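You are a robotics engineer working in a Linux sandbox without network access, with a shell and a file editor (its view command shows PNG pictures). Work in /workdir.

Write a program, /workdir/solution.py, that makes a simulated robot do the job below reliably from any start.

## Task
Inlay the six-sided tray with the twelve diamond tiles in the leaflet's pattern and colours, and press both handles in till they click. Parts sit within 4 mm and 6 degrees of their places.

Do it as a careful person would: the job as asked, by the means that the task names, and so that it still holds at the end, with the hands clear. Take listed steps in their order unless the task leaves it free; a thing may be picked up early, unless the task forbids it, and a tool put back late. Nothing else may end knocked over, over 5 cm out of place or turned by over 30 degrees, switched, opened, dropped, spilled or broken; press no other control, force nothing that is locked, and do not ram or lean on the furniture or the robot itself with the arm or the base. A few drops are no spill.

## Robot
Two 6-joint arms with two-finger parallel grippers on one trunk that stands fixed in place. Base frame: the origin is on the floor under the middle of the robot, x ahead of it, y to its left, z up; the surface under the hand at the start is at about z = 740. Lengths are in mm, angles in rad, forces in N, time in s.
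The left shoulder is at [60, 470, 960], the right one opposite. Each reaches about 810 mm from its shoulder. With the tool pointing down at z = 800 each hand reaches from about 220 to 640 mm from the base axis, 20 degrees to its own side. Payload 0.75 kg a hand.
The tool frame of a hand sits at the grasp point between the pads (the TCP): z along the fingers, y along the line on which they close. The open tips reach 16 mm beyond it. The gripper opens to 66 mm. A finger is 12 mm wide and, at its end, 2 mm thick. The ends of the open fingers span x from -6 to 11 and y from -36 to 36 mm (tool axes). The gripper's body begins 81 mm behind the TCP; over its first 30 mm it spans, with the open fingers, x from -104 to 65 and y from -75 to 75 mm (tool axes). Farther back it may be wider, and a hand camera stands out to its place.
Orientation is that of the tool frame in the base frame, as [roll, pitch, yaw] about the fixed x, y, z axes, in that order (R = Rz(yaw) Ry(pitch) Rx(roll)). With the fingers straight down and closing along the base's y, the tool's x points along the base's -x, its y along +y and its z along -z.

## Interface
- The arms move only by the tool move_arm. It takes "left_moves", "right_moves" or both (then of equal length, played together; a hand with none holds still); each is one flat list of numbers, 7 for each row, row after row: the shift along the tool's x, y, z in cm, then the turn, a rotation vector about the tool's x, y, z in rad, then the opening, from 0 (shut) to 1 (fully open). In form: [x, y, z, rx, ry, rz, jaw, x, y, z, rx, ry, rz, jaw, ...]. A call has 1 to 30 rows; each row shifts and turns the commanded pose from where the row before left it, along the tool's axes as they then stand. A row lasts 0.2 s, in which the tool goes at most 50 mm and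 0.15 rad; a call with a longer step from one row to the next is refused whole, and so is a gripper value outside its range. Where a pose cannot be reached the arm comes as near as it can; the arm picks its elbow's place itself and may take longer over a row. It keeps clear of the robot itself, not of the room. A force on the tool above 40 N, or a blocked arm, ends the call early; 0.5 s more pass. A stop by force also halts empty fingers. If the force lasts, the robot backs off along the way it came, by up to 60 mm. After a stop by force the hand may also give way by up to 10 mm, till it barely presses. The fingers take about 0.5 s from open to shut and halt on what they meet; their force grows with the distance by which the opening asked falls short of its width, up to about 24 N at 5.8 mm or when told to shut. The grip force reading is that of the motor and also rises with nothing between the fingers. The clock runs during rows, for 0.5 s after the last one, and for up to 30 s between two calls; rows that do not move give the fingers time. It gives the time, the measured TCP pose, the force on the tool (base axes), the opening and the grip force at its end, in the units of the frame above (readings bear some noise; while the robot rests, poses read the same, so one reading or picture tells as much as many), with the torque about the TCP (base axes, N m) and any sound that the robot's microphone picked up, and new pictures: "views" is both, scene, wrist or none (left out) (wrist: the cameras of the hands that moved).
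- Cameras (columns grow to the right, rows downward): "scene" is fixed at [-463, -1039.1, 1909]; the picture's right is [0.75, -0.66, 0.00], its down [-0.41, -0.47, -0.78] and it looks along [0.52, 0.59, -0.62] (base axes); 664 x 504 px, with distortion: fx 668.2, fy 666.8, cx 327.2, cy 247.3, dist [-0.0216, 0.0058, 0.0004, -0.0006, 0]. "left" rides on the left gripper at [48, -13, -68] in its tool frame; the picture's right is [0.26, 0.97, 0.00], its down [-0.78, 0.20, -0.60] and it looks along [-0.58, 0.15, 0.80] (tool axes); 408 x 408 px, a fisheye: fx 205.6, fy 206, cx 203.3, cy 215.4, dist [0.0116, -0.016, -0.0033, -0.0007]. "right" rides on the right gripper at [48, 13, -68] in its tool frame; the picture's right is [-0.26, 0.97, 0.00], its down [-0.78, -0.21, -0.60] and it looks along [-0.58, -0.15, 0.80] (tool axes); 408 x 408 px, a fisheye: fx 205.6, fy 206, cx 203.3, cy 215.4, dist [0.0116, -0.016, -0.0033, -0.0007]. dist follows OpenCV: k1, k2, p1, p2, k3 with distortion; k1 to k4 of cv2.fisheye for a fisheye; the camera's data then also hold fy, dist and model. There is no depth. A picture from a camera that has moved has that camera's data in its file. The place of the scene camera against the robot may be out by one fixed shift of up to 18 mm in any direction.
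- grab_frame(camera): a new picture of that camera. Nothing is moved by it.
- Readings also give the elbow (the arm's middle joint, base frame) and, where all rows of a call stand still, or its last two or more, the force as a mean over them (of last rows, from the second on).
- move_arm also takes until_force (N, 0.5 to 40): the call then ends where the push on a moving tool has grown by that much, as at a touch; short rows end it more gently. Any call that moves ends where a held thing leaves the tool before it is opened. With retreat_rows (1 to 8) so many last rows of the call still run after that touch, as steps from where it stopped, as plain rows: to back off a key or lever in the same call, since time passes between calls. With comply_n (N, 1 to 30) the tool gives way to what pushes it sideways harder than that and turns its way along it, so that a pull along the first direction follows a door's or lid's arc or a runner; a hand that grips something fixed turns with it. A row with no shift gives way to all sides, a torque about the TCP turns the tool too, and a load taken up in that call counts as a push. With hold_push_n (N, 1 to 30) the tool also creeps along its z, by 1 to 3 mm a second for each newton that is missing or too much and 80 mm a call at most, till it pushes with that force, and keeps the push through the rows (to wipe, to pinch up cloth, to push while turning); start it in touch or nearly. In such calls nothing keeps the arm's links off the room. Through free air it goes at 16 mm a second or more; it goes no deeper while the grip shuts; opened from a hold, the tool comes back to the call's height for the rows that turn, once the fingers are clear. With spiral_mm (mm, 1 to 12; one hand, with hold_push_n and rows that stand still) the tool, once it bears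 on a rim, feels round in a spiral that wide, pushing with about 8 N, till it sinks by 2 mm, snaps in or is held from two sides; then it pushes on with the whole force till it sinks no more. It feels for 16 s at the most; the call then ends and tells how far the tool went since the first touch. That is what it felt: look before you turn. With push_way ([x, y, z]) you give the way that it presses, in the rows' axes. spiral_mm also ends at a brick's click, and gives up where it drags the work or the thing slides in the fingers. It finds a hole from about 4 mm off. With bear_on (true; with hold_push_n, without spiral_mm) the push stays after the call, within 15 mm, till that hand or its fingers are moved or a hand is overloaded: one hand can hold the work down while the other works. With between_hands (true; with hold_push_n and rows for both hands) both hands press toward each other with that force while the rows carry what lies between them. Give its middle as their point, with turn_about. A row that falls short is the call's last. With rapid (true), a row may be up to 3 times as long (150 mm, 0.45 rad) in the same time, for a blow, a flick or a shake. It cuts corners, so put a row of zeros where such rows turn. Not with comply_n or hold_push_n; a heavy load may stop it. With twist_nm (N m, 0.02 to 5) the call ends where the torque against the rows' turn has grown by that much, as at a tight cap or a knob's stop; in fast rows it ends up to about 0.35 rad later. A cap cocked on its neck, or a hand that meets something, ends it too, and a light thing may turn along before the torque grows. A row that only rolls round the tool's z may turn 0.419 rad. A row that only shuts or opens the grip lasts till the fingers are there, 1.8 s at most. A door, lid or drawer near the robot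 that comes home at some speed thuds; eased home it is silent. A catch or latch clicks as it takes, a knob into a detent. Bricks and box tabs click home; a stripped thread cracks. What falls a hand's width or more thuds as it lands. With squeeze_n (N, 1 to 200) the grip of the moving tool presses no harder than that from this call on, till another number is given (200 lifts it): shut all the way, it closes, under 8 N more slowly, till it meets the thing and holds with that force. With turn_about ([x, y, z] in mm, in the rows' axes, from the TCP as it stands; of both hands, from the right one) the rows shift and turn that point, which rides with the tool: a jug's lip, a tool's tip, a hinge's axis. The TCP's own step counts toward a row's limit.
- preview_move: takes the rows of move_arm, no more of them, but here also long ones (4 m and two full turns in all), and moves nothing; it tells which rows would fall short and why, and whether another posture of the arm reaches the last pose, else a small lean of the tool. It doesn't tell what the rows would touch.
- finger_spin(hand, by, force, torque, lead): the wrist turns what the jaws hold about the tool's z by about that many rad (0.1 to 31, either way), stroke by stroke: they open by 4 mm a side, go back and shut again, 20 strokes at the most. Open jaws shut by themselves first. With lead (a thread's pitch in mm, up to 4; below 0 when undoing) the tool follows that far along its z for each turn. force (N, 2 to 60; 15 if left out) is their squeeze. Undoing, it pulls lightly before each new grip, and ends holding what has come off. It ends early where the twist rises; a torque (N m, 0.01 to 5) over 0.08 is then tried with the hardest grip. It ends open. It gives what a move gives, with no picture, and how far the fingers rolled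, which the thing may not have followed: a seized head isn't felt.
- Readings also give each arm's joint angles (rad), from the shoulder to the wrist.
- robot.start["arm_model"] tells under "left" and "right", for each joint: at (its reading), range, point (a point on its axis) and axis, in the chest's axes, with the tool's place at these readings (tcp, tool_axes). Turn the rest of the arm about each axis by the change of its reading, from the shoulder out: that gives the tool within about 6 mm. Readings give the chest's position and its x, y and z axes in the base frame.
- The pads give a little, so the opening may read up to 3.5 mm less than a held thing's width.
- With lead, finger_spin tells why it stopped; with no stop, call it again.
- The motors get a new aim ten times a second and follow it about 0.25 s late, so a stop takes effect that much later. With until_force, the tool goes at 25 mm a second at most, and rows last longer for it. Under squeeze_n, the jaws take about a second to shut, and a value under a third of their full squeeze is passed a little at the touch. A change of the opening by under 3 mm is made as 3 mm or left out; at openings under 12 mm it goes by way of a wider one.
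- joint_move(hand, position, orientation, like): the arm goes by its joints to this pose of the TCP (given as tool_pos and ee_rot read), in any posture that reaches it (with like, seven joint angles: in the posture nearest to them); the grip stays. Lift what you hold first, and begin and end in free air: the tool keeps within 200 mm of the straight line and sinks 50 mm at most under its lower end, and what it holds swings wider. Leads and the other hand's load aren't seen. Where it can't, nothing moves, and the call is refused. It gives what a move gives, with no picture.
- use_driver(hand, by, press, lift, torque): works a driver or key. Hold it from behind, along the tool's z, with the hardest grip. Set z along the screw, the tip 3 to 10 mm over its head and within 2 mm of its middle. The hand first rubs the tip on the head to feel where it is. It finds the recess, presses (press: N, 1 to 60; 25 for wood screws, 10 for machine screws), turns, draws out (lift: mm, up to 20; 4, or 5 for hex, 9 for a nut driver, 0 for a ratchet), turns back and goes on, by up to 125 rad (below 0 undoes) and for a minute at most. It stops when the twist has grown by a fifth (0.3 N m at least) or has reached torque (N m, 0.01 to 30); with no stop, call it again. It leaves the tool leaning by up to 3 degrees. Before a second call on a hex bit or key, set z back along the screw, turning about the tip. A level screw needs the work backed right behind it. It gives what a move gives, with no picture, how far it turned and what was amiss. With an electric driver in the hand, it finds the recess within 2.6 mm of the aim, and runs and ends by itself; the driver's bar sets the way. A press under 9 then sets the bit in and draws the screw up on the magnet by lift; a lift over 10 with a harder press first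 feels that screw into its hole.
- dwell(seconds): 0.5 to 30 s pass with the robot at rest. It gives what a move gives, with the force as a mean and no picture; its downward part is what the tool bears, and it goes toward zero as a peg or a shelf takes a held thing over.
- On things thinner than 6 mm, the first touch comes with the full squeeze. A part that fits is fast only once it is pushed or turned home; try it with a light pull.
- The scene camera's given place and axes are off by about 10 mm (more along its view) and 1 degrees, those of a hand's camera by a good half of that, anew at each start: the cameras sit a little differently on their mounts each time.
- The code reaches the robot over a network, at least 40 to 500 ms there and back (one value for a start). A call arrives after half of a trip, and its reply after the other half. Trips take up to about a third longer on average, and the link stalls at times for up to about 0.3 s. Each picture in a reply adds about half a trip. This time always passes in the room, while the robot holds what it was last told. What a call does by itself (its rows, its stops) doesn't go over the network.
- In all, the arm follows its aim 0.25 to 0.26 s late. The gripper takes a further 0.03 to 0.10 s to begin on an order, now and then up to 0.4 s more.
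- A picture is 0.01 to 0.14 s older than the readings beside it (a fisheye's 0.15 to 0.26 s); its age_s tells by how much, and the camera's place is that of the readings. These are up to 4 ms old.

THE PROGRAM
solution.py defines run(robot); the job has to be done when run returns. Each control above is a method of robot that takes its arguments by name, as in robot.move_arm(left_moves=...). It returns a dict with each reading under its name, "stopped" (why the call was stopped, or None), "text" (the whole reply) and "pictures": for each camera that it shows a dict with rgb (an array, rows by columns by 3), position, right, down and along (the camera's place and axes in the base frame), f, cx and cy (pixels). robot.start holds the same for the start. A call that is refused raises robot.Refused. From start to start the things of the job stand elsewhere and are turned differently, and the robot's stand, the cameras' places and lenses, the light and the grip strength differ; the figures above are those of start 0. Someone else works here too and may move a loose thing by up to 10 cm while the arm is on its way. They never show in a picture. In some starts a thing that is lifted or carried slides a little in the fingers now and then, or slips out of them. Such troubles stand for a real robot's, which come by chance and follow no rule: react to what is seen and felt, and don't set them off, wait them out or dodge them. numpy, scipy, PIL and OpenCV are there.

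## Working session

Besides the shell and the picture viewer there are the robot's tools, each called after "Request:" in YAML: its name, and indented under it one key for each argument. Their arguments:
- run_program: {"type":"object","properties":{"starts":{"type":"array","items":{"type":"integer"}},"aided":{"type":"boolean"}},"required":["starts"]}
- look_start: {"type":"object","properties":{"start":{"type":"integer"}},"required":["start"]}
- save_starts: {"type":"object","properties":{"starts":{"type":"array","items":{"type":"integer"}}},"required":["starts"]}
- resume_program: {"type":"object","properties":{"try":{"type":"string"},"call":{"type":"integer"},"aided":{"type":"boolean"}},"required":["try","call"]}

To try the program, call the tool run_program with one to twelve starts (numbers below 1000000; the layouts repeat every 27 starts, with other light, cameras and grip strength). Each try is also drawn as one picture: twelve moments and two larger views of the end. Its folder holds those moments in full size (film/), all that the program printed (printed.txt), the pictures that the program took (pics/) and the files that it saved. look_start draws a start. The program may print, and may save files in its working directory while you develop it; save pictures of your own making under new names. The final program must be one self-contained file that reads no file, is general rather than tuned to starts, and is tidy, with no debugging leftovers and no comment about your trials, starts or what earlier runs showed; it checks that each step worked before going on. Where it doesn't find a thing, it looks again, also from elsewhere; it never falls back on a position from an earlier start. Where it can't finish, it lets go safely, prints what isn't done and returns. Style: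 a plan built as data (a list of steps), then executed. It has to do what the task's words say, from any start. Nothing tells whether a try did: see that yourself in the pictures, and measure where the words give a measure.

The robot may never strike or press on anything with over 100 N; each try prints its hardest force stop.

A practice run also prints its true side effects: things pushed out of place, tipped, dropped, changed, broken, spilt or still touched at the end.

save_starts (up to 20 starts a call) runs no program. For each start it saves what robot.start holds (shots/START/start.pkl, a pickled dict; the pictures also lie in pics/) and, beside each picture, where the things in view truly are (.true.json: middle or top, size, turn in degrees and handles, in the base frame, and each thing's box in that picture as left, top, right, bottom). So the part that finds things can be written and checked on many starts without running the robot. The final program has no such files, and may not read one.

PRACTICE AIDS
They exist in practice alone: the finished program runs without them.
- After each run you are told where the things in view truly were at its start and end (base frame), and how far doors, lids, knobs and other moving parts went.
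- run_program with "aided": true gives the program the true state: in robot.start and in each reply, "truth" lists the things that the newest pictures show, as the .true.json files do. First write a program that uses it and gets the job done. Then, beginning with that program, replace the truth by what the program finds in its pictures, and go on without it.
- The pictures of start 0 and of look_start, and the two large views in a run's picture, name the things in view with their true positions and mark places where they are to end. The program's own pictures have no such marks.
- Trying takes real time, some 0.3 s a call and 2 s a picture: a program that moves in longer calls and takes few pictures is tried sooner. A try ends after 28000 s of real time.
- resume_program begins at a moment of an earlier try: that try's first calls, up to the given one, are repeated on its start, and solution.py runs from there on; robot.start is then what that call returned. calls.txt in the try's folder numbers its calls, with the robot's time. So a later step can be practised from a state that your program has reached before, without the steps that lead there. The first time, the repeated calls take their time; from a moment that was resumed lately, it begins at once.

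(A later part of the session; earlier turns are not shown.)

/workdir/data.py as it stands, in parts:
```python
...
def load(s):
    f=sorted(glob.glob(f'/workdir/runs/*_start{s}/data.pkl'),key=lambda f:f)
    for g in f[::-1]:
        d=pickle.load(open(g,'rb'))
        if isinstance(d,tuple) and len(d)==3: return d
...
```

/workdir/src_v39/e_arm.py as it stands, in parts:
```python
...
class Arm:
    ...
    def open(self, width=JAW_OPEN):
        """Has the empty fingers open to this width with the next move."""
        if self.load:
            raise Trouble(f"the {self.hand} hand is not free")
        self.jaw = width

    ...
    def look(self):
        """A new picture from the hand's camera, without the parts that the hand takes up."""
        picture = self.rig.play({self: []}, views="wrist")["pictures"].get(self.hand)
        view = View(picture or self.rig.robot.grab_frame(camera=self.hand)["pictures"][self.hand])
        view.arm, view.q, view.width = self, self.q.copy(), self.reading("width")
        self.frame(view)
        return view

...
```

Request:
run_program:
  starts: [200,201,202,203,204,205,206,207,208,209,210,211]

```text
start 200: the program ran to its end; ended at 1530 s after 711 calls; force stops 0; side effects: none; picture: runs/040_start200/film.png
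truly, at the start (base frame, mm): cream diamond tile middle [350.0, 307.0, 761.0], turned -86.0 degrees; cream diamond tile middle [547.0, -132.0, 761.0], turned 101.0 degrees; cream diamond tile middle [450.0, 453.0, 761.0], turned 81.0 degrees; cream diamond tile middle [448.0, -277.0, 761.0], turned -93.0 degrees; green diamond tile middle [438.0, -157.0, 761.0], turned -95.0 degrees; green diamond tile middle [541.0, 278.0, 761.0], turned -102.0 degrees; green diamond tile middle [527.0, -291.0, 761.0], turned 100.0 degrees; green diamond tile middle [360.0, 427.0, 761.0], turned -86.0 degrees; blue diamond tile middle [559.0, 462.0, 761.0], turned -102.0 degrees; blue diamond tile middle [314.0, -156.0, 761.0], turned -52.0 degrees; blue diamond tile middle [438.0, 307.0, 761.0], turned -86.0 degrees; blue diamond tile middle [332.0, -322.0, 761.0], turned -70.0 degrees; brass handle middle [680.0, 374.0, 747.0], turned -177.0 degrees; brass handle middle [661.0, -283.0, 753.0], turned 0.0 degrees; six-sided tray middle [495.0, 75.0, 765.0], turned -90.0 degrees; inlay carrying board middle [475.0, 75.0, 753.0], turned -90.0 degrees
truly, at the end (base frame, mm): cream diamond tile middle [581.0, 75.0, 769.0], turned 90.0 degrees; cream diamond tile middle [498.0, 26.0, 769.0], turned 90.0 degrees; cream diamond tile middle [412.0, 74.0, 769.0], turned -90.0 degrees; cream diamond tile middle [497.0, 124.0, 769.0], turned -90.0 degrees; green diamond tile middle [455.0, 51.0, 769.0], turned -151.0 degrees; green diamond tile middle [455.0, 148.0, 769.0], turned -150.0 degrees; green diamond tile middle [539.0, 1.0, 769.0], turned -150.0 degrees; green diamond tile middle [539.0, 99.0, 769.0], turned 30.0 degrees; blue diamond tile middle [539.0, 148.0, 769.0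], turned 150.0 degrees; blue diamond tile middle [539.0, 50.0, 769.0], turned -30.0 degrees; blue diamond tile middle [454.0, 1.0, 769.0], turned -30.0 degrees; blue diamond tile middle [455.0, 100.0, 769.0], turned 150.0 degrees; brass handle middle [496.0, 199.0, 789.0], turned 90.0 degrees; brass handle middle [497.0, -50.0, 789.0], turned -90.0 degrees
lay the tile at 180 degrees: a move was stopped: stopped in row 17 (left hand): the held thing left the tool; the commanded pose is now the measured one
press the left handle in: a move was stopped: stopped in row 9 (left hand): the held thing left the tool; the commanded pose is now the measured one
press the left handle in: a move was stopped: stopped in row 17 (left hand): the held thing left the tool; the commanded pose is now the measured one
Done.

start 201: the program ran to its end; ended at 1313 s after 579 calls; force stops 0; side effects: none; picture: runs/040_start201/film.png
truly, at the start (base frame, mm): cream diamond tile middle [326.0, 369.0, 761.0], turned -71.0 degrees; cream diamond tile middle [526.0, -157.0, 761.0], turned -95.0 degrees; cream diamond tile middle [455.0, 469.0, 761.0], turned -100.0 degrees; cream diamond tile middle [452.0, -342.0, 761.0], turned 88.0 degrees; green diamond tile middle [438.0, -157.0, 761.0], turned -95.0 degrees; green diamond tile middle [526.0, 307.0, 761.0], turned -88.0 degrees; green diamond tile middle [536.0, -277.0, 761.0], turned -93.0 degrees; green diamond tile middle [343.0, 495.0, 761.0], turned -155.0 degrees; blue diamond tile middle [549.0, 423.0, 761.0], turned 116.0 degrees; blue diamond tile middle [309.0, -149.0, 761.0], turned 59.0 degrees; blue diamond tile middle [438.0, 307.0, 761.0], turned -86.0 degrees; blue diamond tile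 middle [363.0, -340.0, 761.0], turned -76.0 degrees; brass handle middle [656.0, 398.0, 756.0], turned 0.0 degrees; brass handle middle [637.0, -209.0, 778.0], turned 3.0 degrees; six-sided tray middle [495.0, 75.0, 765.0], turned -90.0 degrees; inlay carrying board middle [475.0, 75.0, 753.0], turned -90.0 degrees
truly, at the end (base frame, mm): cream diamond tile middle [580.0, 74.0, 769.0], turned 89.0 degrees; cream diamond tile middle [497.0, 27.0, 769.0], turned -91.0 degrees; cream diamond tile middle [411.0, 76.0, 769.0], turned 89.0 degrees; cream diamond tile middle [497.0, 124.0, 769.0], turned -91.0 degrees; green diamond tile middle [537.0, 1.0, 769.0], turned -151.0 degrees; green diamond tile middle [454.0, 148.0, 769.0], turned -150.0 degrees; green diamond tile middle [455.0, 51.0, 769.0], turned 30.0 degrees; green diamond tile middle [539.0, 99.0, 769.0], turned 30.0 degrees; blue diamond tile middle [539.0, 148.0, 769.0], turned 149.0 degrees; blue diamond tile middle [538.0, 51.0, 769.0], turned 149.0 degrees; blue diamond tile middle [453.0, 2.0, 769.0], turned -31.0 degrees; blue diamond tile middle [455.0, 100.0, 769.0], turned 149.0 degrees; brass handle middle [495.0, -49.0, 789.0], turned -90.0 degrees; brass handle middle [497.0, 199.0, 789.0], turned -91.0 degrees
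Done.

start 202: the program ran to its end; ended at 2585 s after 1215 calls; force stops 0; side effects: none; picture: runs/040_start202/film.png
truly, at the start (base frame, mm): cream diamond tile middle [350.0, 307.0, 761.0], turned -86.0 degrees; cream diamond tile middle [558.0, -193.0, 761.0], turned -105.0 degrees; cream diamond tile middle [448.0, 427.0, 761.0], turned -88.0 degrees; cream diamond tile middle [448.0, -277.0, 761.0], turned -93.0 degrees; green diamond tile middle [438.0, -157.0, 761.0], turned -95.0 degrees; green diamond tile middle [541.0, 336.0, 761.0], turned -85.0 degrees; green diamond tile middle [543.0, -357.0, 761.0], turned 97.0 degrees; green diamond tile middle [328.0, 483.0, 761.0], turned -114.0 degrees; blue diamond tile middle [560.0, 489.0, 761.0], turned 89.0 degrees; blue diamond tile middle [350.0, -157.0, 761.0], turned -93.0 degrees; blue diamond tile middle [438.0, 307.0, 761.0], turned -86.0 degrees; blue diamond tile middle [360.0, -277.0, 761.0], turned -95.0 degrees; brass handle middle [659.0, 374.0, 757.0], turned 0.0 degrees; brass handle middle [713.0, -263.0, 747.0], turned 7.0 degrees; six-sided tray middle [495.0, 75.0, 765.0], turned -90.0 degrees; inlay carrying board middle [475.0, 75.0, 753.0], turned -90.0 degrees
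truly, at the end (base frame, mm): cream diamond tile middle [579.0, 75.0, 769.0], turned 90.0 degrees; cream diamond tile middle [496.0, 26.0, 769.0], turned -90.0 degrees; cream diamond tile middle [410.0, 75.0, 769.0], turned 90.0 degrees; cream diamond tile middle [496.0, 124.0, 769.0], turned -90.0 degrees; green diamond tile middle [538.0, 2.0, 769.0], turned -150.0 degrees; green diamond tile middle [453.0, 148.0, 769.0], turned -150.0 degrees; green diamond tile middle [454.0, 51.0, 769.0], turned -151.0 degrees; green diamond tile middle [537.0, 100.0, 769.0], turned 30.0 degrees; blue diamond tile middle [453.0, 1.0, 769.0], turned -30.0 degrees; blue diamond tile middle [537.0, 51.0, 769.0], turned -30.0 degrees; blue diamond tile middle [537.0, 148.0, 769.0], turned -30.0 degrees; blue diamond tile middle [454.0, 100.0, 769.0], turned 150.0 degrees; brass handle middle [232.0, -71.0, 49.0], turned -17.0 degrees; brass handle middle [495.0, 199.0, 789.0], turned -90.0 degrees
press the left handle in: the handle has turned too far in the fingers
press the right handle in: a move was stopped: stopped in row 16 (right hand): the held thing left the tool; the commanded pose is now the measured one
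find the loose things again: not found: handle
press the right handle in: no brass part can be brought to its place
find the loose things again: not found: handle
press the right handle in: no brass part can be brought to its place
find the loose things again: not found: handle
press the right handle in: no brass part can be brought to its place
find the loose things again: not found: handle
press the right handle in: no brass part can be brought to its place
find the loose things again: not found: handle
press the right handle in: no brass part can be brought to its place
find the loose things again: not found: handle
press the right handle in: no brass part can be brought to its place
find the loose things again: not found: handle
press the right handle in: no brass part can be brought to its place
find the loose things again: not found: handle
press the right handle in: no brass part can be brought to its place
find the loose things again: not found: handle
Not done: press the right handle in

start 203: the program ran to its end; ended at 1172 s after 572 calls; force stops 0; side effects: none; picture: runs/040_start203/film.png
truly, at the start (base frame, mm): cream diamond tile middle [307.0, 197.0, 761.0], turned -57.0 degrees; cream diamond tile middle [526.0, -257.0, 761.0], turned -95.0 degrees; cream diamond tile middle [448.0, 327.0, 761.0], turned -88.0 degrees; cream diamond tile middle [448.0, -377.0, 761.0], turned -93.0 degrees; green diamond tile middle [438.0, -257.0, 761.0], turned -95.0 degrees; green diamond tile middle [526.0, 207.0, 761.0], turned -88.0 degrees; green diamond tile middle [536.0, -377.0, 761.0], turned -93.0 degrees; green diamond tile middle [341.0, 325.0, 761.0], turned 174.0 degrees; blue diamond tile middle [536.0, 327.0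, 761.0], turned -88.0 degrees; blue diamond tile middle [350.0, -257.0, 761.0], turned -93.0 degrees; blue diamond tile middle [438.0, 207.0, 761.0], turned -86.0 degrees; blue diamond tile middle [350.0, -464.0, 758.0], turned 38.0 degrees; brass handle middle [679.0, 383.0, 747.0], turned 176.0 degrees; brass handle middle [658.0, -317.0, 758.0], turned 7.0 degrees; six-sided tray middle [495.0, -25.0, 765.0], turned -90.0 degrees; inlay carrying board middle [475.0, -25.0, 753.0], turned -90.0 degrees
truly, at the end (base frame, mm): cream diamond tile middle [497.0, -73.0, 769.0], turned 90.0 degrees; cream diamond tile middle [580.0, -25.0, 769.0], turned -90.0 degrees; cream diamond tile middle [495.0, 24.0, 769.0], turned 90.0 degrees; cream diamond tile middle [411.0, -25.0, 769.0], turned 90.0 degrees; green diamond tile middle [538.0, -98.0, 769.0], turned 30.0 degrees; green diamond tile middle [454.0, 48.0, 769.0], turned 30.0 degrees; green diamond tile middle [538.0, 0.0, 769.0], turned 31.0 degrees; green diamond tile middle [453.0, -50.0, 769.0], turned -150.0 degrees; blue diamond tile middle [453.0, 0.0, 769.0], turned 151.0 degrees; blue diamond tile middle [453.0, -98.0, 769.0], turned -30.0 degrees; blue diamond tile middle [538.0, 49.0, 769.0], turned -30.0 degrees; blue diamond tile middle [539.0, -49.0, 769.0], turned 150.0 degrees; brass handle middle [495.0, 100.0, 789.0], turned 90.0 degrees; brass handle middle [495.0, -149.0, 789.0], turned -90.0 degrees
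press the right handle in: a move was stopped: stopped in row 3 (right hand): the held thing left the tool; the commanded pose is now the measured one
Done.

start 204: the program ran to its end; ended at 1758 s after 799 calls; force stops 0; side effects: none; picture: runs/040_start204/film.png
truly, at the start (base frame, mm): cream diamond tile middle [350.0, 307.0, 761.0], turned -86.0 degrees; cream diamond tile middle [460.0, -371.0, 755.0], turned -177.0 degrees; cream diamond tile middle [441.0, 465.0, 761.0], turned -96.0 degrees; cream diamond tile middle [306.0, -180.0, 761.0], turned 118.0 degrees; green diamond tile middle [438.0, -157.0, 761.0], turned -95.0 degrees; green diamond tile middle [526.0, 290.0, 761.0], turned 109.0 degrees; green diamond tile middle [580.0, -342.0, 761.0], turned -27.0 degrees; green diamond tile middle [330.0, 421.0, 761.0], turned 84.0 degrees; blue diamond tile middle [534.0, 500.0, 761.0], turned -62.0 degrees; blue diamond tile middle [557.0, -172.0, 761.0], turned -87.0 degrees; blue diamond tile middle [438.0, 307.0, 761.0], turned -86.0 degrees; blue diamond tile middle [330.0, -321.0, 761.0], turned 48.0 degrees; brass handle middle [667.0, 372.0, 754.0], turned -3.0 degrees; brass handle middle [645.0, -212.0, 758.0], turned -68.0 degrees; six-sided tray middle [495.0, 75.0, 765.0], turned -90.0 degrees; inlay carrying board middle [475.0, 75.0, 753.0], turned -90.0 degrees
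truly, at the end (base frame, mm): cream diamond tile middle [580.0, 76.0, 769.0], turned 90.0 degrees; cream diamond tile middle [497.0, 26.0, 769.0], turned 90.0 degrees; cream diamond tile middle [411.0, 74.0, 769.0], turned 90.0 degrees; cream diamond tile middle [496.0, 124.0, 769.0], turned 90.0 degrees; green diamond tile middle [538.0, 2.0, 769.0], turned -150.0 degrees; green diamond tile middle [454.0, 148.0, 769.0], turned 30.0 degrees; green diamond tile middle [455.0, 49.0, 769.0], turned 30.0 degrees; green diamond tile middle [538.0, 100.0, 769.0], turned -150.0 degrees; blue diamond tile middle [537.0, 149.0, 769.0], turned 150.0 degrees; blue diamond tile middle [455.0, 100.0, 769.0], turned -30.0 degrees; blue diamond tile middle [454.0, 1.0, 769.0], turned -30.0 degrees; blue diamond tile middle [538.0, 52.0, 769.0], turned 150.0 degrees; brass handle middle [494.0, 199.0, 789.0], turned 90.0 degrees; brass handle middle [496.0, -49.0, 789.0], turned -90.0 degrees
lay the tile at 150 degrees: a move was stopped: stopped in row 6 (right hand): the held thing left the tool; the commanded pose is now the measured one
press the right handle in: a move was stopped: stopped in row 10 (right hand): the held thing left the tool; the commanded pose is now the measured one
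press the right handle in: the handle has turned too far in the fingers
empty the hands: a move was stopped: stopped in row 23 (right hand): the held thing left the tool; the commanded pose is now the measured one
Done.

start 205: the program ran to its end; ended at 1408 s after 644 calls; force stops 0; side effects: none; picture: runs/040_start205/film.png
truly, at the start (base frame, mm): cream diamond tile middle [350.0, 307.0, 761.0], turned -86.0 degrees; cream diamond tile middle [561.0, -110.0, 761.0], turned -173.0 degrees; cream diamond tile middle [448.0, 427.0, 761.0], turned -88.0 degrees; cream diamond tile middle [448.0, -277.0, 761.0], turned -93.0 degrees; green diamond tile middle [438.0, -157.0, 761.0], turned -95.0 degrees; green diamond tile middle [312.0, 185.0, 761.0], turned 79.0 degrees; green diamond tile middle [536.0, -277.0, 761.0], turned -93.0 degrees; green diamond tile middle [309.0, 431.0, 761.0], turned 56.0 degrees; blue diamond tile middle [646.0, 494.0, 761.0], turned -138.0 degrees; blue diamond tile middle [350.0, -157.0, 761.0], turned -93.0 degrees; blue diamond tile middle [447.0, 305.0, 761.0], turned 169.0 degrees; blue diamond tile middle [360.0, -277.0, 761.0], turned -95.0 degrees; brass handle middle [677.0, 372.0, 747.0], turned 179.0 degrees; brass handle middle [436.0, -367.0, 753.0], turned -91.0 degrees; six-sided tray middle [495.0, 75.0, 765.0], turned -90.0 degrees; inlay carrying board middle [475.0, 75.0, 753.0], turned -90.0 degrees
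truly, at the end (base frame, mm): cream diamond tile middle [579.0, 75.0, 769.0], turned 90.0 degrees; cream diamond tile middle [496.0, 25.0, 769.0], turned -90.0 degrees; cream diamond tile middle [410.0, 74.0, 769.0], turned 90.0 degrees; cream diamond tile middle [495.0, 123.0, 769.0], turned 90.0 degrees; green diamond tile middle [538.0, 1.0, 769.0], turned -150.0 degrees; green diamond tile middle [452.0, 147.0, 769.0], turned -150.0 degrees; green diamond tile middle [453.0, 49.0, 769.0], turned 32.0 degrees; green diamond tile middle [537.0, 99.0, 769.0], turned -150.0 degrees; blue diamond tile middle [453.0, 1.0, 769.0], turned 151.0 degrees; blue diamond tile middle [538.0, 51.0, 769.0], turned -30.0 degrees; blue diamond tile middle [536.0, 148.0, 769.0], turned -30.0 degrees; blue diamond tile middle [453.0, 100.0, 769.0], turned 150.0 degrees; brass handle middle [496.0, -50.0, 789.0], turned -90.0 degrees; brass handle middle [494.0, 199.0, 789.0], turned 90.0 degrees
lay the tile at -90 degrees: a move was stopped: stopped in row 8 (right hand): the held thing left the tool; the commanded pose is now the measured one
Done.

start 206: the program ran to its end; ended at 1435 s after 646 calls; force stops 0; side effects: none; picture: runs/040_start206/film.png
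truly, at the start (base frame, mm): cream diamond tile middle [310.0, 94.0, 761.0], turned -79.0 degrees; cream diamond tile middle [526.0, -307.0, 761.0], turned -95.0 degrees; cream diamond tile middle [448.0, 277.0, 761.0], turned -88.0 degrees; cream diamond tile middle [448.0, -427.0, 761.0], turned -93.0 degrees; green diamond tile middle [438.0, -307.0, 761.0], turned -95.0 degrees; green diamond tile middle [526.0, 157.0, 761.0], turned -88.0 degrees; green diamond tile middle [536.0, -427.0, 761.0], turned -93.0 degrees; green diamond tile middle [318.0, 219.0, 761.0], turned -101.0 degrees; blue diamond tile middle [536.0, 277.0, 761.0], turned -88.0 degrees; blue diamond tile middle [326.0, -296.0, 761.0], turned 45.0 degrees; blue diamond tile middle [428.0, 144.0, 761.0], turned 114.0 degrees; blue diamond tile middle [355.0, -491.0, 761.0], turned 77.0 degrees; brass handle middle [691.0, 207.0, 747.0], turned 171.0 degrees; brass handle middle [660.0, -369.0, 756.0], turned 8.0 degrees; six-sided tray middle [495.0, -75.0, 765.0], turned -90.0 degrees; inlay carrying board middle [475.0, -75.0, 753.0], turned -90.0 degrees
truly, at the end (base frame, mm): cream diamond tile middle [496.0, -26.0, 769.0], turned -90.0 degrees; cream diamond tile middle [410.0, -76.0, 769.0], turned -90.0 degrees; cream diamond tile middle [495.0, -124.0, 769.0], turned 90.0 degrees; cream diamond tile middle [579.0, -76.0, 769.0], turned 90.0 degrees; green diamond tile middle [453.0, -2.0, 769.0], turned -150.0 degrees; green diamond tile middle [453.0, -100.0, 769.0], turned -150.0 degrees; green diamond tile middle [537.0, -149.0, 769.0], turned 30.0 degrees; green diamond tile middle [538.0, -52.0, 769.0], turned 30.0 degrees; blue diamond tile middle [537.0, -2.0,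 769.0], turned 150.0 degrees; blue diamond tile middle [453.0, -148.0, 769.0], turned 150.0 degrees; blue diamond tile middle [454.0, -50.0, 769.0], turned -30.0 degrees; blue diamond tile middle [537.0, -100.0, 769.0], turned -30.0 degrees; brass handle middle [495.0, 49.0, 789.0], turned 90.0 degrees; brass handle middle [495.0, -200.0, 789.0], turned -90.0 degrees
press the right handle in: the handle has turned too far in the fingers
Done.

start 207: the program ran to its end; ended at 1287 s after 611 calls; force stops 0; side effects: none; picture: runs/040_start207/film.png
truly, at the start (base frame, mm): cream diamond tile middle [333.0, 200.0, 761.0], turned 85.0 degrees; cream diamond tile middle [564.0, -235.0, 761.0], turned -34.0 degrees; cream diamond tile middle [448.0, 327.0, 761.0], turned -88.0 degrees; cream diamond tile middle [448.0, -377.0, 761.0], turned -93.0 degrees; green diamond tile middle [438.0, -257.0, 761.0], turned -95.0 degrees; green diamond tile middle [536.0, 161.0, 761.0], turned 175.0 degrees; green diamond tile middle [536.0, -377.0, 761.0], turned -93.0 degrees; green diamond tile middle [315.0, 392.0, 761.0], turned 88.0 degrees; blue diamond tile middle [536.0, 327.0, 761.0], turned -88.0 degrees; blue diamond tile middle [350.0, -257.0, 761.0], turned -93.0 degrees; blue diamond tile middle [438.0, 207.0, 761.0], turned -86.0 degrees; blue diamond tile middle [360.0, -377.0, 761.0], turned -95.0 degrees; brass handle middle [657.0, 305.0, 756.0], turned 1.0 degrees; brass handle middle [634.0, -404.0, 761.0], turned 69.0 degrees; six-sided tray middle [495.0, -25.0, 765.0], turned -90.0 degrees; inlay carrying board middle [475.0, -25.0, 753.0], turned -90.0 degrees
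truly, at the end (base frame, mm): cream diamond tile middle [496.0, -74.0, 769.0], turned -90.0 degrees; cream diamond tile middle [580.0, -25.0, 769.0], turned 90.0 degrees; cream diamond tile middle [497.0, 24.0, 769.0], turned 90.0 degrees; cream diamond tile middle [411.0, -24.0, 769.0], turned 90.0 degrees; green diamond tile middle [539.0, -1.0, 769.0], turned 29.0 degrees; green diamond tile middle [454.0, 49.0, 769.0], turned -150.0 degrees; green diamond tile middle [537.0, -98.0, 769.0], turned 30.0 degrees; green diamond tile middle [453.0, -49.0, 769.0], turned 28.0 degrees; blue diamond tile middle [453.0, 1.0, 769.0], turned 149.0 degrees; blue diamond tile middle [453.0, -98.0, 769.0], turned 150.0 degrees; blue diamond tile middle [538.0, 48.0, 769.0], turned -30.0 degrees; blue diamond tile middle [538.0, -49.0, 769.0], turned 149.0 degrees; brass handle middle [495.0, -149.0, 789.0], turned -90.0 degrees; brass handle middle [496.0, 100.0, 789.0], turned 90.0 degrees
Done.

start 208: the program ran to its end; ended at 1662 s after 671 calls; force stops 0; side effects: none; picture: runs/040_start208/film.png
truly, at the start (base frame, mm): cream diamond tile middle [334.0, 207.0, 761.0], turned 169.0 degrees; cream diamond tile middle [526.0, -257.0, 761.0], turned -95.0 degrees; cream diamond tile middle [448.0, 327.0, 761.0], turned -88.0 degrees; cream diamond tile middle [448.0, -377.0, 761.0], turned -93.0 degrees; green diamond tile middle [438.0, -257.0, 761.0], turned -95.0 degrees; green diamond tile middle [526.0, 207.0, 761.0], turned -88.0 degrees; green diamond tile middle [536.0, -377.0, 761.0], turned -93.0 degrees; green diamond tile middle [353.0, 404.0, 761.0], turned 107.0 degrees; blue diamond tile middle [547.0, 372.0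, 761.0], turned 125.0 degrees; blue diamond tile middle [350.0, -257.0, 761.0], turned -93.0 degrees; blue diamond tile middle [438.0, 207.0, 761.0], turned -86.0 degrees; blue diamond tile middle [339.0, -400.0, 761.0], turned -58.0 degrees; brass handle middle [692.0, 329.0, 747.0], turned 180.0 degrees; brass handle middle [523.0, -461.0, 756.0], turned -90.0 degrees; six-sided tray middle [495.0, -25.0, 765.0], turned -90.0 degrees; inlay carrying board middle [475.0, -25.0, 753.0], turned -90.0 degrees
truly, at the end (base frame, mm): cream diamond tile middle [496.0, 25.0, 769.0], turned -90.0 degrees; cream diamond tile middle [579.0, -25.0, 769.0], turned -90.0 degrees; cream diamond tile middle [496.0, -74.0, 769.0], turned 90.0 degrees; cream diamond tile middle [410.0, -24.0, 769.0], turned 89.0 degrees; green diamond tile middle [537.0, -98.0, 769.0], turned 30.0 degrees; green diamond tile middle [454.0, 49.0, 769.0], turned 29.0 degrees; green diamond tile middle [537.0, 0.0, 769.0], turned 30.0 degrees; green diamond tile middle [453.0, -48.0, 769.0], turned 29.0 degrees; blue diamond tile middle [453.0, 1.0, 769.0], turned 149.0 degrees; blue diamond tile middle [452.0, -98.0, 769.0], turned -30.0 degrees; blue diamond tile middle [538.0, 48.0, 769.0], turned -30.0 degrees; blue diamond tile middle [538.0, -48.0, 769.0], turned 150.0 degrees; brass handle middle [494.0, -149.0, 789.0], turned -91.0 degrees; brass handle middle [496.0, 100.0, 789.0], turned -90.0 degrees
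lay the tile at -150 degrees: a move was stopped: stopped in row 12 (left hand): the held thing left the tool; the commanded pose is now the measured one
press the left handle in: a move was stopped: stopped in row 10 (right hand): the held thing left the tool; the commanded pose is now the measured one
Done.

start 209: the program ran to its end; ended at 1169 s after 547 calls; force stops 0; side effects: none; picture: runs/040_start209/film.png
truly, at the start (base frame, mm): cream diamond tile middle [350.0, 257.0, 761.0], turned -86.0 degrees; cream diamond tile middle [560.0, -173.0, 761.0], turned -90.0 degrees; cream diamond tile middle [448.0, 377.0, 761.0], turned -88.0 degrees; cream diamond tile middle [448.0, -327.0, 761.0], turned -93.0 degrees; green diamond tile middle [438.0, -207.0, 761.0], turned -95.0 degrees; green diamond tile middle [522.0, 421.0, 761.0], turned 95.0 degrees; green diamond tile middle [576.0, -400.0, 761.0], turned 3.0 degrees; green diamond tile middle [339.0, 380.0, 761.0], turned 7.0 degrees; blue diamond tile middle [633.0, 446.0, 761.0], turned 18.0 degrees; blue diamond tile middle [350.0, -207.0, 761.0], turned -93.0 degrees; blue diamond tile middle [438.0, 257.0, 761.0], turned -86.0 degrees; blue diamond tile middle [333.0, -364.0, 761.0], turned -100.0 degrees; brass handle middle [715.0, 317.0, 747.0], turned -10.0 degrees; brass handle middle [610.0, -305.0, 781.0], turned 0.0 degrees; six-sided tray middle [495.0, 25.0, 765.0], turned -90.0 degrees; inlay carrying board middle [475.0, 25.0, 753.0], turned -90.0 degrees
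truly, at the end (base frame, mm): cream diamond tile middle [580.0, 25.0, 769.0], turned 90.0 degrees; cream diamond tile middle [498.0, -23.0, 769.0], turned -90.0 degrees; cream diamond tile middle [411.0, 24.0, 769.0], turned 90.0 degrees; cream diamond tile middle [497.0, 74.0, 769.0], turned 90.0 degrees; green diamond tile middle [539.0, -49.0, 769.0], turned -150.0 degrees; green diamond tile middle [453.0, 98.0, 769.0], turned 30.0 degrees; green diamond tile middle [454.0, 0.0, 769.0], turned 30.0 degrees; green diamond tile middle [539.0, 49.0, 769.0], turned -150.0 degrees; blue diamond tile middle [539.0, 1.0, 769.0], turned -30.0 degrees; blue diamond tile middle [454.0, -49.0, 769.0], turned -30.0 degrees; blue diamond tile middle [538.0, 98.0, 769.0], turned 150.0 degrees; blue diamond tile middle [454.0, 49.0, 769.0], turned -29.0 degrees; brass handle middle [495.0, 149.0, 789.0], turned -90.0 degrees; brass handle middle [496.0, -100.0, 789.0], turned 90.0 degrees
Done.

start 210: the program ran to its end; ended at 1265 s after 581 calls; force stops 0; side effects: none; picture: runs/040_start210/film.png
truly, at the start (base frame, mm): cream diamond tile middle [400.0, 257.0, 761.0], turned -86.0 degrees; cream diamond tile middle [620.0, -186.0, 761.0], turned -125.0 degrees; cream diamond tile middle [488.0, 428.0, 761.0], turned -96.0 degrees; cream diamond tile middle [498.0, -327.0, 761.0], turned -93.0 degrees; green diamond tile middle [488.0, -207.0, 761.0], turned -95.0 degrees; green diamond tile middle [595.0, 219.0, 761.0], turned -168.0 degrees; green diamond tile middle [586.0, -327.0, 761.0], turned -93.0 degrees; green diamond tile middle [385.0, 422.0, 761.0], turned -6.0 degrees; blue diamond tile middle [586.0, 377.0, 761.0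], turned -88.0 degrees; blue diamond tile middle [370.0, -219.0, 761.0], turned 146.0 degrees; blue diamond tile middle [488.0, 257.0, 761.0], turned -86.0 degrees; blue diamond tile middle [368.0, -390.0, 761.0], turned -125.0 degrees; brass handle middle [660.0, 355.0, 781.0], turned 0.0 degrees; brass handle middle [692.0, -391.0, 762.0], turned 94.0 degrees; six-sided tray middle [545.0, 25.0, 765.0], turned -90.0 degrees; inlay carrying board middle [525.0, 25.0, 753.0], turned -90.0 degrees
truly, at the end (base frame, mm): cream diamond tile middle [633.0, 22.0, 769.0], turned 89.0 degrees; cream diamond tile middle [549.0, -25.0, 769.0], turned -91.0 degrees; cream diamond tile middle [467.0, 24.0, 769.0], turned 89.0 degrees; cream diamond tile middle [550.0, 71.0, 769.0], turned 89.0 degrees; green diamond tile middle [589.0, -51.0, 769.0], turned 29.0 degrees; green diamond tile middle [510.0, 96.0, 769.0], turned -151.0 degrees; green diamond tile middle [508.0, -1.0, 769.0], turned 29.0 degrees; green diamond tile middle [592.0, 47.0, 769.0], turned -151.0 degrees; blue diamond tile middle [591.0, -2.0, 769.0], turned 149.0 degrees; blue diamond tile middle [507.0, -49.0, 769.0], turned -31.0 degrees; blue diamond tile middle [592.0, 95.0, 769.0], turned 149.0 degrees; blue diamond tile middle [509.0, 47.0, 769.0], turned -31.0 degrees; brass handle middle [553.0, 147.0, 789.0], turned -91.0 degrees; brass handle middle [550.0, -102.0, 789.0], turned -91.0 degrees
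Done.

start 211: the program ran to its end; ended at 2009 s after 813 calls; force stops 0; side effects: none; picture: runs/040_start211/film.png
truly, at the start (base frame, mm): cream diamond tile middle [350.0, 307.0, 761.0], turned -86.0 degrees; cream diamond tile middle [526.0, -157.0, 761.0], turned -95.0 degrees; cream diamond tile middle [454.0, 493.0, 761.0], turned 83.0 degrees; cream diamond tile middle [448.0, -277.0, 761.0], turned -93.0 degrees; green diamond tile middle [438.0, -157.0, 761.0], turned -95.0 degrees; green diamond tile middle [526.0, 307.0, 761.0], turned -88.0 degrees; green diamond tile middle [522.0, -307.0, 761.0], turned 92.0 degrees; green diamond tile middle [355.0, 520.0, 756.0], turned 133.0 degrees; blue diamond tile middle [600.0, 508.0, 760.0], turned -64.0 degrees; blue diamond tile middle [350.0, -157.0, 761.0], turned -93.0 degrees; blue diamond tile middle [438.0, 307.0, 761.0], turned -86.0 degrees; blue diamond tile middle [343.0, -286.0, 761.0], turned 93.0 degrees; brass handle middle [661.0, 380.0, 755.0], turned 6.0 degrees; brass handle middle [609.0, -135.0, 762.0], turned -167.0 degrees; six-sided tray middle [495.0, 75.0, 765.0], turned -90.0 degrees; inlay carrying board middle [475.0, 75.0, 753.0], turned -90.0 degrees
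truly, at the end (base frame, mm): cream diamond tile middle [579.0, 75.0, 769.0], turned 90.0 degrees; cream diamond tile middle [494.0, 26.0, 769.0], turned -90.0 degrees; cream diamond tile middle [409.0, 75.0, 769.0], turned -90.0 degrees; cream diamond tile middle [495.0, 123.0, 769.0], turned -90.0 degrees; green diamond tile middle [537.0, 2.0, 769.0], turned 30.0 degrees; green diamond tile middle [452.0, 148.0, 769.0], turned -150.0 degrees; green diamond tile middle [453.0, 50.0, 769.0], turned -151.0 degrees; green diamond tile middle [537.0, 99.0, 769.0], turned -150.0 degrees; blue diamond tile middle [453.0, 1.0, 769.0], turned 150.0 degrees; blue diamond tile middle [537.0, 51.0, 769.0], turned -30.0 degrees; blue diamond tile middle [536.0, 148.0, 769.0], turned -30.0 degrees; blue diamond tile middle [452.0, 100.0, 769.0], turned -30.0 degrees; brass handle middle [495.0, -49.0, 789.0], turned -90.0 degrees; brass handle middle [494.0, 199.0, 789.0], turned 90.0 degrees
lay the tile at 60 degrees: the blue tile cannot be made out in the fingers
lay the tile at -30 degrees: the tile does not go into its slot
press the left handle in: the handle has turned too far in the fingers
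press the right handle in: a handle has gone from its place
Done.
```

```bash
cd /workdir && cp solution.py final_040.py && ls runs/040_start202 && ls runs/040_start202/film && ls runs/040_start202/pics | wc -l && grep -n -i "left the tool" runs/040_start202/calls.txt | cut -c1-300; head -3 runs/040_start202/calls.txt | cut -c1-400
```

```text
calls.txt
film
film.png
pics
printed.txt
solution.py
00_0s.png
01_53s.png
02_150s.png
03_242s.png
04_379s.png
05_580s.png
06_884s.png
07_1100s.png
08_1362s.png
09_1681s.png
10_2297s.png
11_2585s.png
880
1 1.6 s joint_move
2 3.4 s joint_move
3 4.2 s move_arm
```

View /workdir/runs/040_start202/film.png

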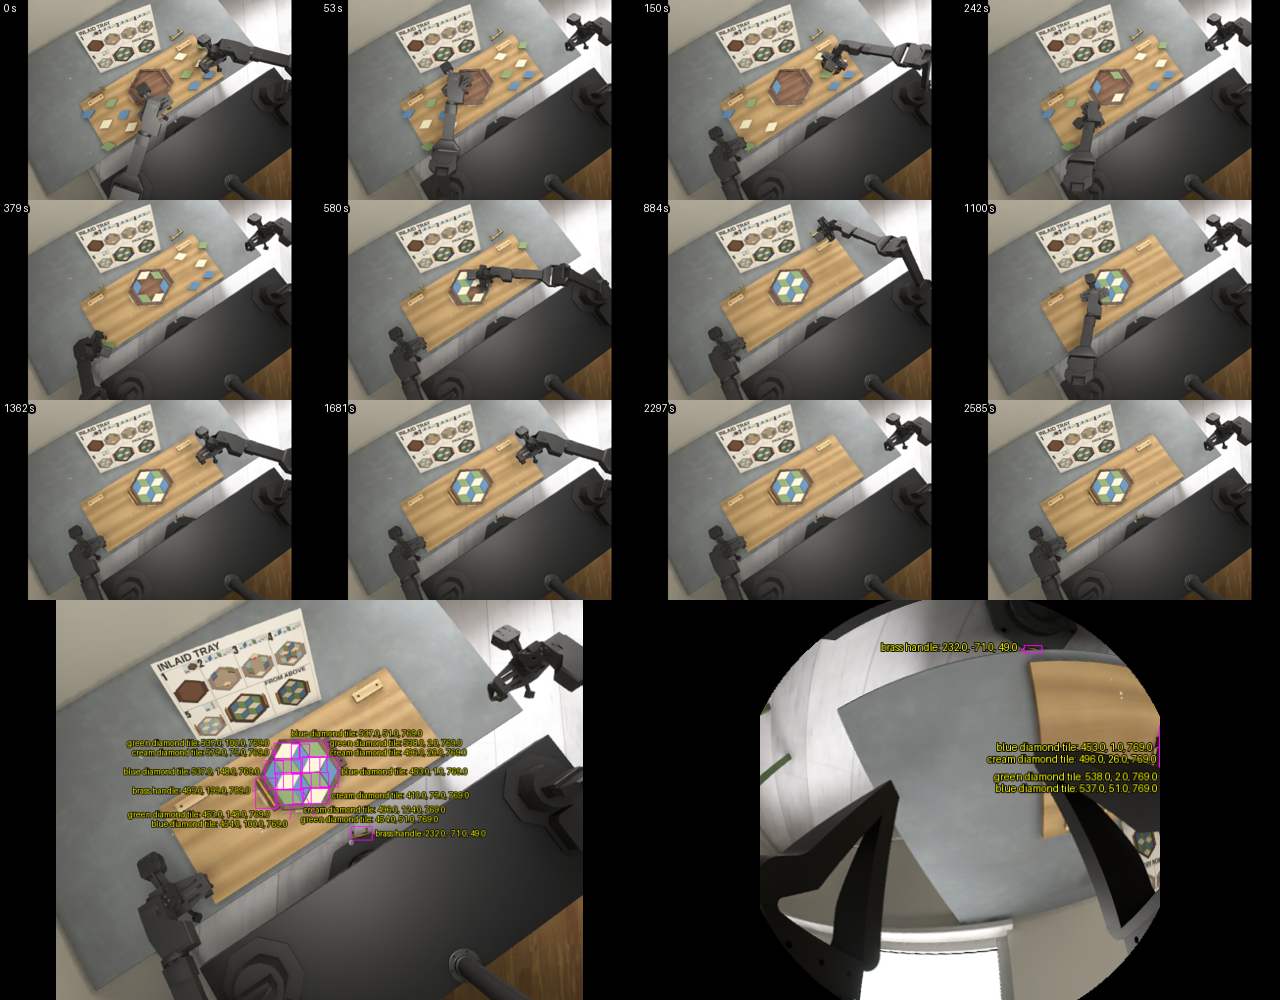

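```bash
cd /workdir && ls runs/040_start202/pics | head -4; python - <<'E'
import json,glob
fs=sorted(glob.glob('/workdir/runs/040_start202/pics/*.json'))
print(json.load(open(fs[5])))
for f in fs[215:300]:
    j=json.load(open(f)); print(f.split('/')[-1][:9],[round(x) for x in j['position']],end='; ')
E
awk '$2>1100 && $2<1330' runs/040_start202/calls.txt | tr '\n' ';' | sed 's/move_arm/m/g; s/grab_frame/G/g; s/ s / /g' | cut -c1-2500
```

```text
000_left.json
000_left.png
000_right.json
000_right.png
{'position': [376.9, 166.7, 1056.0], 'right': [0.2681, 0.9625, -0.0422], 'down': [0.6796, -0.1578, 0.7165], 'along': [0.6829, -0.2207, -0.6963], 'f': 205.6, 'cx': 203.3, 'cy': 215.4, 'fy': 206.0, 'dist': [0.0116, -0.016, -0.0033, -0.0007], 'model': 'fisheye', 'age_s': 0.211}
335_right [497, -232, 878]; 337_right [495, -234, 841]; 343_right [444, -24, 876]; 345_right [443, -27, 850]; 348_right [443, -25, 832]; 356_right [443, -26, 886]; 359_left. [401, 131, 894]; 370_left. [398, 130, 893]; 372_left. [399, 96, 904]; 382_left. [396, 104, 892]; 384_left. [430, 146, 903]; 395_left. [433, 148, 897]; 398_right [326, -301, 905]; 400_right [324, -302, 864]; 406_right [326, -302, 886]; 416_left. [310, 7, 897]; 418_left. [309, 5, 860]; 425_left. [412, 139, 894]; 427_left. [412, 140, 865]; 430_left. [412, 139, 850]; 437_left. [414, 140, 903]; 439_left. [468, 107, 894]; 450_left. [474, 103, 891]; 452_left. [385, 18, 892]; 462_left. [389, 13, 890]; 466_right [504, -313, 898]; 468_right [509, -318, 862]; 474_right [404, 2, 881]; 476_right [402, -4, 850]; 479_right [403, -3, 837]; 487_right [408, 7, 899]; 491_left. [443, 126, 916]; 493_left. [453, 85, 931]; 496_right [409, 3, 902]; 498_right [621, -330, 856]; 500_right [644, -325, 828]; 508_right [655, -324, 843]; 518_left. [270, -92, 901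]; 520_left. [283, -105, 864]; 531_left. [532, 268, 859]; 533_left. [535, 268, 854]; 535_left. [535, 270, 839]; 539_left. [535, 264, 821]; 544_left. [543, 260, 812]; 555_left. [458, 179, 982]; 557_left. [381, 365, 1060]; 559_left. [524, 380, 1026]; 561_left. [426, 129, 1039]; 564_right [369, -206, 1057]; 566_right [515, -226, 1028]; 568_right [317, 25, 1009]; 571_left. [339, 264, 918]; 573_left. [400, 390, 917]; 575_left. [586, 329, 909]; 577_left. [606, 467, 912]; 580_left. [444, 124, 922]; 582_left. [435, 249, 888]; 584_left. [417, 266, 854]; 592_left. [442, 264, 881]; 594_left. [439, 266, 872]; 596_left. [437, 264, 863]; 600_left. [441, 265, 838]; 605_left. [477, 290, 882]; 608_left. [425, 180, 904]; 610_left. [476, 239, 944]; 618_left. [607, 397, 890]; 620_left. [633, 428, 896]; 622_left. [638, 428, 858]; 627_left. [637, 426, 880]; 638_right [254, -128, 888]; 640_right [273, -142, 852]; 653_left. [456, 178, 970]; 655_left. [380, 363, 1061]; 657_left. [526, 382, 1026]; 659_left. [425, 128, 1040]; 662_right [368, -208, 1057]; 664_right [515, -226, 1030]; 666_right [317, 24, 1004]; 670_left. [489, 153, 913]; 672_left. [557, 275, 917]; 674_left. [393, 161, 913]; 676_left. [473, 274, 921]; 678_left. [331, 273, 964]; 680_left. [263, 473, 939]; 682_left. [480, 492, 962]; 552 1100.8 m;553 1105.5 m;554 1106.3 m;555 1107.8 m;556 1111.3 m;557 1113.2 m;558 1114.5 m;559 1115.9 m;560 1118.5 m;561 1123.8 m;562 1124.6 m;563 1130.2 m;564 1131.0 m;565 1132.8 m;566 1133.6 m;567 1135.3 m;568 1136.9 m;569 1138.1 m;570 1140.7 m;571 1141.5 m;572 1143.0 m;573 1148.6 m;574 1149.8 m;575 1151.6 m;576 1153.0 m;577 1154.0 m;578 1156.1 m;579 1162.0 m;580 1166.0 m;581 1166.8 m;582 1168.7 m;583 1169.5 m;584 1171.2 m;585 1172.6 m;586 1173.8 m;587 1175.2 m;588 1176.4 m;589 1179.0 m;590 1183.3 m;591 1184.5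 m;592 1185.4 joint_move;593 1186.4 joint_move;594 1190.4 m;595 1194.4 m;596 1195.2 m;597 1198.7 m;598 1199.5 m;599 1202.0 m;600 1202.8 m;601 1206.1 m;602 1206.8 m;603 1211.0 m;604 1214.0 m;605 1214.8 m;606 1217.3 m;607 1218.1 m;608 1221.6 m;609 1222.4 m;610 1227.5 m;611 1232.1 m;612 1232.9 m;613 1235.2 m;614 1236.0 m;615 1239.9 m;616 1240.7 m;617 1243.0 m;618 1243.8 m;619 1247.6 m;620 1248.4 m;621 1251.3 m;622 1252.1 m;623 1256.0 m;624 1256.8 m;625 1259.5 m;626 1260.3 m;627 1262.8 m;628 1263.5 m;629 1266.2 m;630 1267.0 m;631 1271.2 m;632 1275.0 m;633 1275.8 m;634 1278.5 m;635 1279.3 m;636 1282.0 m;637 1282.8 m;638 1285.8 m;639 1286.5 m;640 1289.2 m;641 1290.0 m;642 1292.9 m;643 1293.7 m;644 1299.0 m;645 1302.8 m;646 1303.6 m;647 1305.9 m;648 1306.7 m;649 1309.7 m;650 1310.6 m;651 1312.9 m;652 1313.7 m;653 1317.3 m;654 1318.1 m;655 1322.0 m;656 1322.8 m;657 1327.4 m;
```

```bash
cd /workdir && cat src/h_plan.py
```

```text
# ---------------------------------------------------------------- choosing grips

Carry = namedtuple("Carry", "cost thing arm grip goal")
BARE = Relief([])
STANDOFF = 4.5                      # of the shut fingers from what they are about to push
PUSHER = np.array([p for p in np.vstack(both_fingers(hull_points(FINGER_END, 41), 0)) if p[2] > TIP - 12])


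def strain(arm, poses, least=LEAST_ROOM):
    """A cost for having the hand at each pose, which grows toward the end of the arm's reach and with past troubles."""
    room = joint_room(arm.solver()(poses))
    return np.where(room > least, 0.03 / np.maximum(room, least), np.inf) + 0.3 * arm.troubles_near(poses)


def approach_strain(arm, poses, height):
    """The strain of coming down to each pose from this height."""
    return np.maximum(strain(arm, poses), strain(arm, pose(height * UP) @ poses))


def room_under(relief, poses, opening):
    """How far the hand could sink at these poses; the lower finger of a tilted one may just brush."""
    return relief.clearance(poses, hand_parts(opening)) + 5 * np.abs(poses[:, 2, 1])


def grip_costs(arm, grips, T, relief):
    """What each grip costs an arm on a thing at this pose; infinite where the hand cannot get there."""
    poses = T @ np.array([grip.T for grip in grips])
    costs = approach_strain(arm, poses, 35) + 0.2 * (1 + poses[:, 2, 2])
    openings = np.array([grip.opening for grip in grips])
    for opening in set(openings):
        chosen = np.isfinite(costs) & (openings == opening)
        if chosen.any():
            gap = room_under(relief, poses[chosen], opening)
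            costs[chosen] += np.where(gap > 0, 0.1 * np.exp(-gap), np.inf)
    return costs


class Ways:
    """The ways in which either arm can take a thing where it lies, and bring it to a goal."""

    def __init__(self, bench, thing, goal=None):
        self.bench, self.thing, self.relief = bench, thing, bench.relief(thing)
        own = np.array([grip.cost for grip in thing.GRIPS])
        T = thing.rests(self.relief)(thing.T[None])[0]
        T = T if apart(T, thing.T)[0] < 4 else thing.T
        self.take = {arm: own + 0.3 * thing.moves + grip_costs(arm, thing.GRIPS, T, self.relief)
                     for arm in bench.arms if thing in bench.lying() and not bench.burdens(thing)}
        own = np.where([grip.fitting for grip in thing.GRIPS], own, np.inf)
        self.goals = [] if goal is None else twins(goal)
        self.bring = {(arm, k): own + 2 * grip_costs(arm, thing.GRIPS, T, self.relief)
                      for arm in bench.arms for k, T in enumerate(self.goals)
                      if isinstance(thing, Tile) or arm.side * (inv(bench.rig.tray) @ T)[1, 3] > 0}

    def direct(self):
        """The best carry straight to the goal, if there is one."""
        carries = []
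        for (arm, k), bring in self.bring.items():
            costs = self.take.get(arm, np.inf) + bring
            carries.append(Carry(costs.min(), self.thing, arm, self.thing.GRIPS[costs.argmin()], self.goals[k]))
        return cheapest(carries)

    def free_spots(self):
        """Frames on the bare board in which the thing could lie with room around it."""
        spots = np.array([self.bench.board @ flat_pose(x, y, 0, yaw * DEG)
                          for x in range(-140, 141, 20) for y in range(-380, 381, 20) for yaw in range(0, 360, 15)])
        points = carried(spots @ self.thing.LYING, self.thing.POINTS[::2])
        return spots[np.all([self.relief.height(points, room) == BOARD_TOP for room in (0, 14)], (0, 2))]

    def lowered(self, grip, shares):
        """The ways to have a held thing on a bare top, as costs and poses: flat, or tilted to spare the hand."""
        for flip, share in itertools.product(twins(np.eye(4)), shares):
            T = self.thing.LYING @ flip
            fingers = (T @ grip.T)[:3, 2]
            tilt = share * math.acos(np.clip(-fingers[2], -1, 1))
            T = self.thing.rests(BARE)(nudged(T, np.r_[0, 0, 0, tilt * unit(np.cross(UP, fingers))])[None])[0]
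            lack = -room_under(BARE, (T @ grip.T)[None], grip.opening)[0]
            if lack < 13 * share ** 2:
                yield (tilt / (20 * DEG)) ** 2, raised(T, max(lack, 0) - TABLE_TOP)

    def options_at(self, spots, holds, shares=(0,)):
        """For each spot the best of these holds (cost, arm, grip): its cost, and its arm, grip and the thing's pose."""
        table, options = [], []
        for cost, arm, grip in holds:
            for extra, T in self.lowered(grip, shares) if len([o for o in options if o[0] is arm]) < 90 else ():
                table.append(cost + extra + strain(arm, spots @ (T @ grip.T)))
                options.append((arm, grip, T))
        if not options:
            return np.full(len(spots), np.inf), []
        return np.min(table, 0), [options[k] for k in np.argmin(table, 0)]

    def holds(self, tables):
        """The usable grips of these tables of costs (by arm), the cheapest first."""
        holds = [(costs[k], arm, self.thing.GRIPS[k])
                 for arm, costs in tables for k in np.flatnonzero(np.isfinite(costs))]
        return sorted(holds, key=lambda hold: hold[0])

    def relay(self, holds=None):
        """The best carry to a spot on the board from which the goal can be reached, if there is one."""
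        spots = self.free_spots()
        if not len(spots):
            return None
        costs, first = self.options_at(spots, holds or self.holds(self.take.items()), (0, 0.35, 0.7, 1))
        hops = [first]
        if len(self.goals):
            onward, second = self.options_at(spots, self.holds((arm, costs) for (arm, _), costs in self.bring.items()))
            costs, hops = costs + onward, [first, second]
        costs = costs + np.linalg.norm(spots[:, :2, 3] - self.thing.place[:2], axis=1) / 4000
        for other in self.bench.lying(self.thing):
            costs = costs + 0.5 * np.exp((60 - np.linalg.norm(spots[:, :2, 3] - other.place[:2], axis=1)) / 25)
        for k in np.argsort(costs)[:min(600, np.isfinite(costs).sum())]:
            if all(room_under(self.relief, (spots[k] @ T @ grip.T)[None], grip.opening + 4)[0] > -1
                   for _, grip, T in (hop[k] for hop in hops)):
                arm, grip, T = first[k]
                return Carry(costs[k], self.thing, arm, grip, spots[k] @ T)
        return None


def easiest(arms, poses):
    """The arm, and the one of these poses, with which the hand is most upright and has reach to spare."""
    poses = np.array(poses)
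    costs = np.array([approach_strain(arm, poses, 50) + 1 + poses[:, 2, 2] for arm in arms])
    if np.isinf(costs.min()):
        raise Trouble("a place is out of reach")
    return arms[costs.min(1).argmin()], poses[costs.min(0).argmin()]


def pushing_pose(R, point, way, depth):
    """The shut hand with axes R, about to push this way on a wall whose top edge runs through the point."""
    T = grip_pose(R, point, -UP, depth)
    ahead = apply(T, PUSHER) - point
    return shifted(T, -((ahead[ahead[:, 2] < 0] @ way).max() + STANDOFF) * way)


def lug_grips(side):
    """Poses, in the tray's frame, in which a hand can grip across a lug and the rim beside it."""
    point = np.array([-43, side * (RIM_IN + LUG_OUT) / 2, RIM_TOP])
    return [grip_pose(tool_axes(0, lean * DEG), point, -UP, 8) for lean in range(0, 36, 5)]


def lug_pushes(side):
    """Poses, in the tray's frame, from which a shut hand can push on a lug's near end."""
    return [pushing_pose(tool_axes(0, 27 * DEG), np.array([-LUG_HALF, side * (HOLE_Y + 1), LUG_TOP]), AHEAD, 13)]


def shove_options():
    """The hand's poses from which a tile can be pushed by a side, the directions, and costs; in the tile's frame."""
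    options = []
    for bearing, turn, lean, along in itertools.product((60, 120, 240, 300), range(0, 360, 15), range(0, 41, 8),
                                                        (0, 7, -7)):
        way, side, _ = rot_z(bearing * DEG).T
        T = pushing_pose(tool_axes((bearing + turn) * DEG, lean * DEG), along * side - TILE_WIDTH / 2 * way, way, 6.5)
        options.append((T, way, 0.3 * (lean / 30) ** 2 + abs(along) / 20 + 0.3 * abs(math.cos(turn * DEG))))
    return [np.array(column) for column in zip(*options)]


SHOVES = shove_options()


def best_shove(bench, tile, way):
    """How to push a tile about this way, if there is room: an arm, its shut hand beside the tile, the direction."""
    poses, ways = tile.T @ SHOVES[0], unit(SHOVES[1] @ tile.T[:3, :3].T * [1, 1, 0])
    costs = SHOVES[2] - 3 * ways @ unit(way)
    costs[(bench.relief(tile).clearance(poses, hand_parts(0)) < 0) | (ways @ unit(way) < 0.3)] = np.inf
    costs = np.array([costs + 2 * approach_strain(arm, poses, 45) for arm in bench.arms])
    if np.isinf(costs.min()):
        return None
    best = costs.min(0).argmin()
    return bench.arms[costs[:, best].argmin()], poses[best], ways[best]


def best_drag(bench, thing):
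    """How to draw a thing nearer by bearing on it with the shut fingers: an arm, its first pose and its shift."""
    arm, others = bench.arm_near(thing.place), bench.relief(thing)
    radial, points = math.atan2(*(thing.place - shoulder(arm.hand))[1::-1]), apply(thing.T, thing.POINTS)
    outward, tops = rot_z(radial)[:, 0], apply(thing.T, 0.9 * thing.INSIDE) + np.ravel(thing.RADII)[0] * UP
    poses = np.array([grip_pose(tool_axes(radial, lean * DEG), top + 11 * outward, -UP, 3)
                      for top in tops for lean in range(0, 55, 3)])
    aside = np.abs(np.cross(outward, poses[:, :3, 3] - thing.place)[:, 2])
    costs, drags = strain(arm, poses, LEAST_ROOM / 2) + 1 + poses[:, 2, 2] + aside / 100, []
    for distance in (50, 35, 20):
        shifts = np.linspace(0, -distance, 11)[:, None] * outward
        gap = np.min([others.clearance(pose(shift) @ poses, hand_parts(0)) for shift in shifts[::5]], 0)
        if (others.height(points + shifts[:, None]) < others.height(points) + 1).all():
            drags += [(costs[k] - distance / 100, arm, poses[k], shifts[-1])
                      for k in np.flatnonzero((gap > 0) & (costs < 9))]
    return min(drags, key=lambda drag: drag[0])[1:] if drags else None


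def cheapest(carries):
    return min((carry for carry in carries if carry and np.isfinite(carry.cost)), key=lambda c: c.cost, default=None)


def outline_of(T):
    return apply(T, at_height(TILE_CORNERS, 0))[:, :2]


def room_about(T, neighbours, shifts=np.zeros((1, 2))):
    """The least gap to the rim and to these poses of tiles that a tile has at each shift from a pose in the tray."""
    own = outline_of(T)
    corners = own + shifts[:, None]
    room = RIM_IN - (corners @ side_normals(hexagon(RIM_IN)).T).max((1, 2))
    for other in map(outline_of, neighbours):
        normals = np.vstack([side_normals(own), side_normals(other)])
        room = np.minimum(room, ((other @ normals.T).min(0) - (corners @ normals.T).max(1)).max(1))
    return room


def easiest_entry(slot, neighbours):
    """The pose near a slot at which a tile has most room, and that room."""
    aim = slot_pose(slot, 0.0 if is_outer(slot) else 1.2)
    shifts = np.array(list(itertools.product(np.arange(-4, 4.1, 0.25), repeat=2)))
    room = room_about(aim, neighbours, shifts)
    best = np.argmax(np.minimum(room, 2.2) - 0.1 * np.linalg.norm(shifts, axis=1))
    return shifted(aim, [*shifts[best], 0]), room[best]
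```

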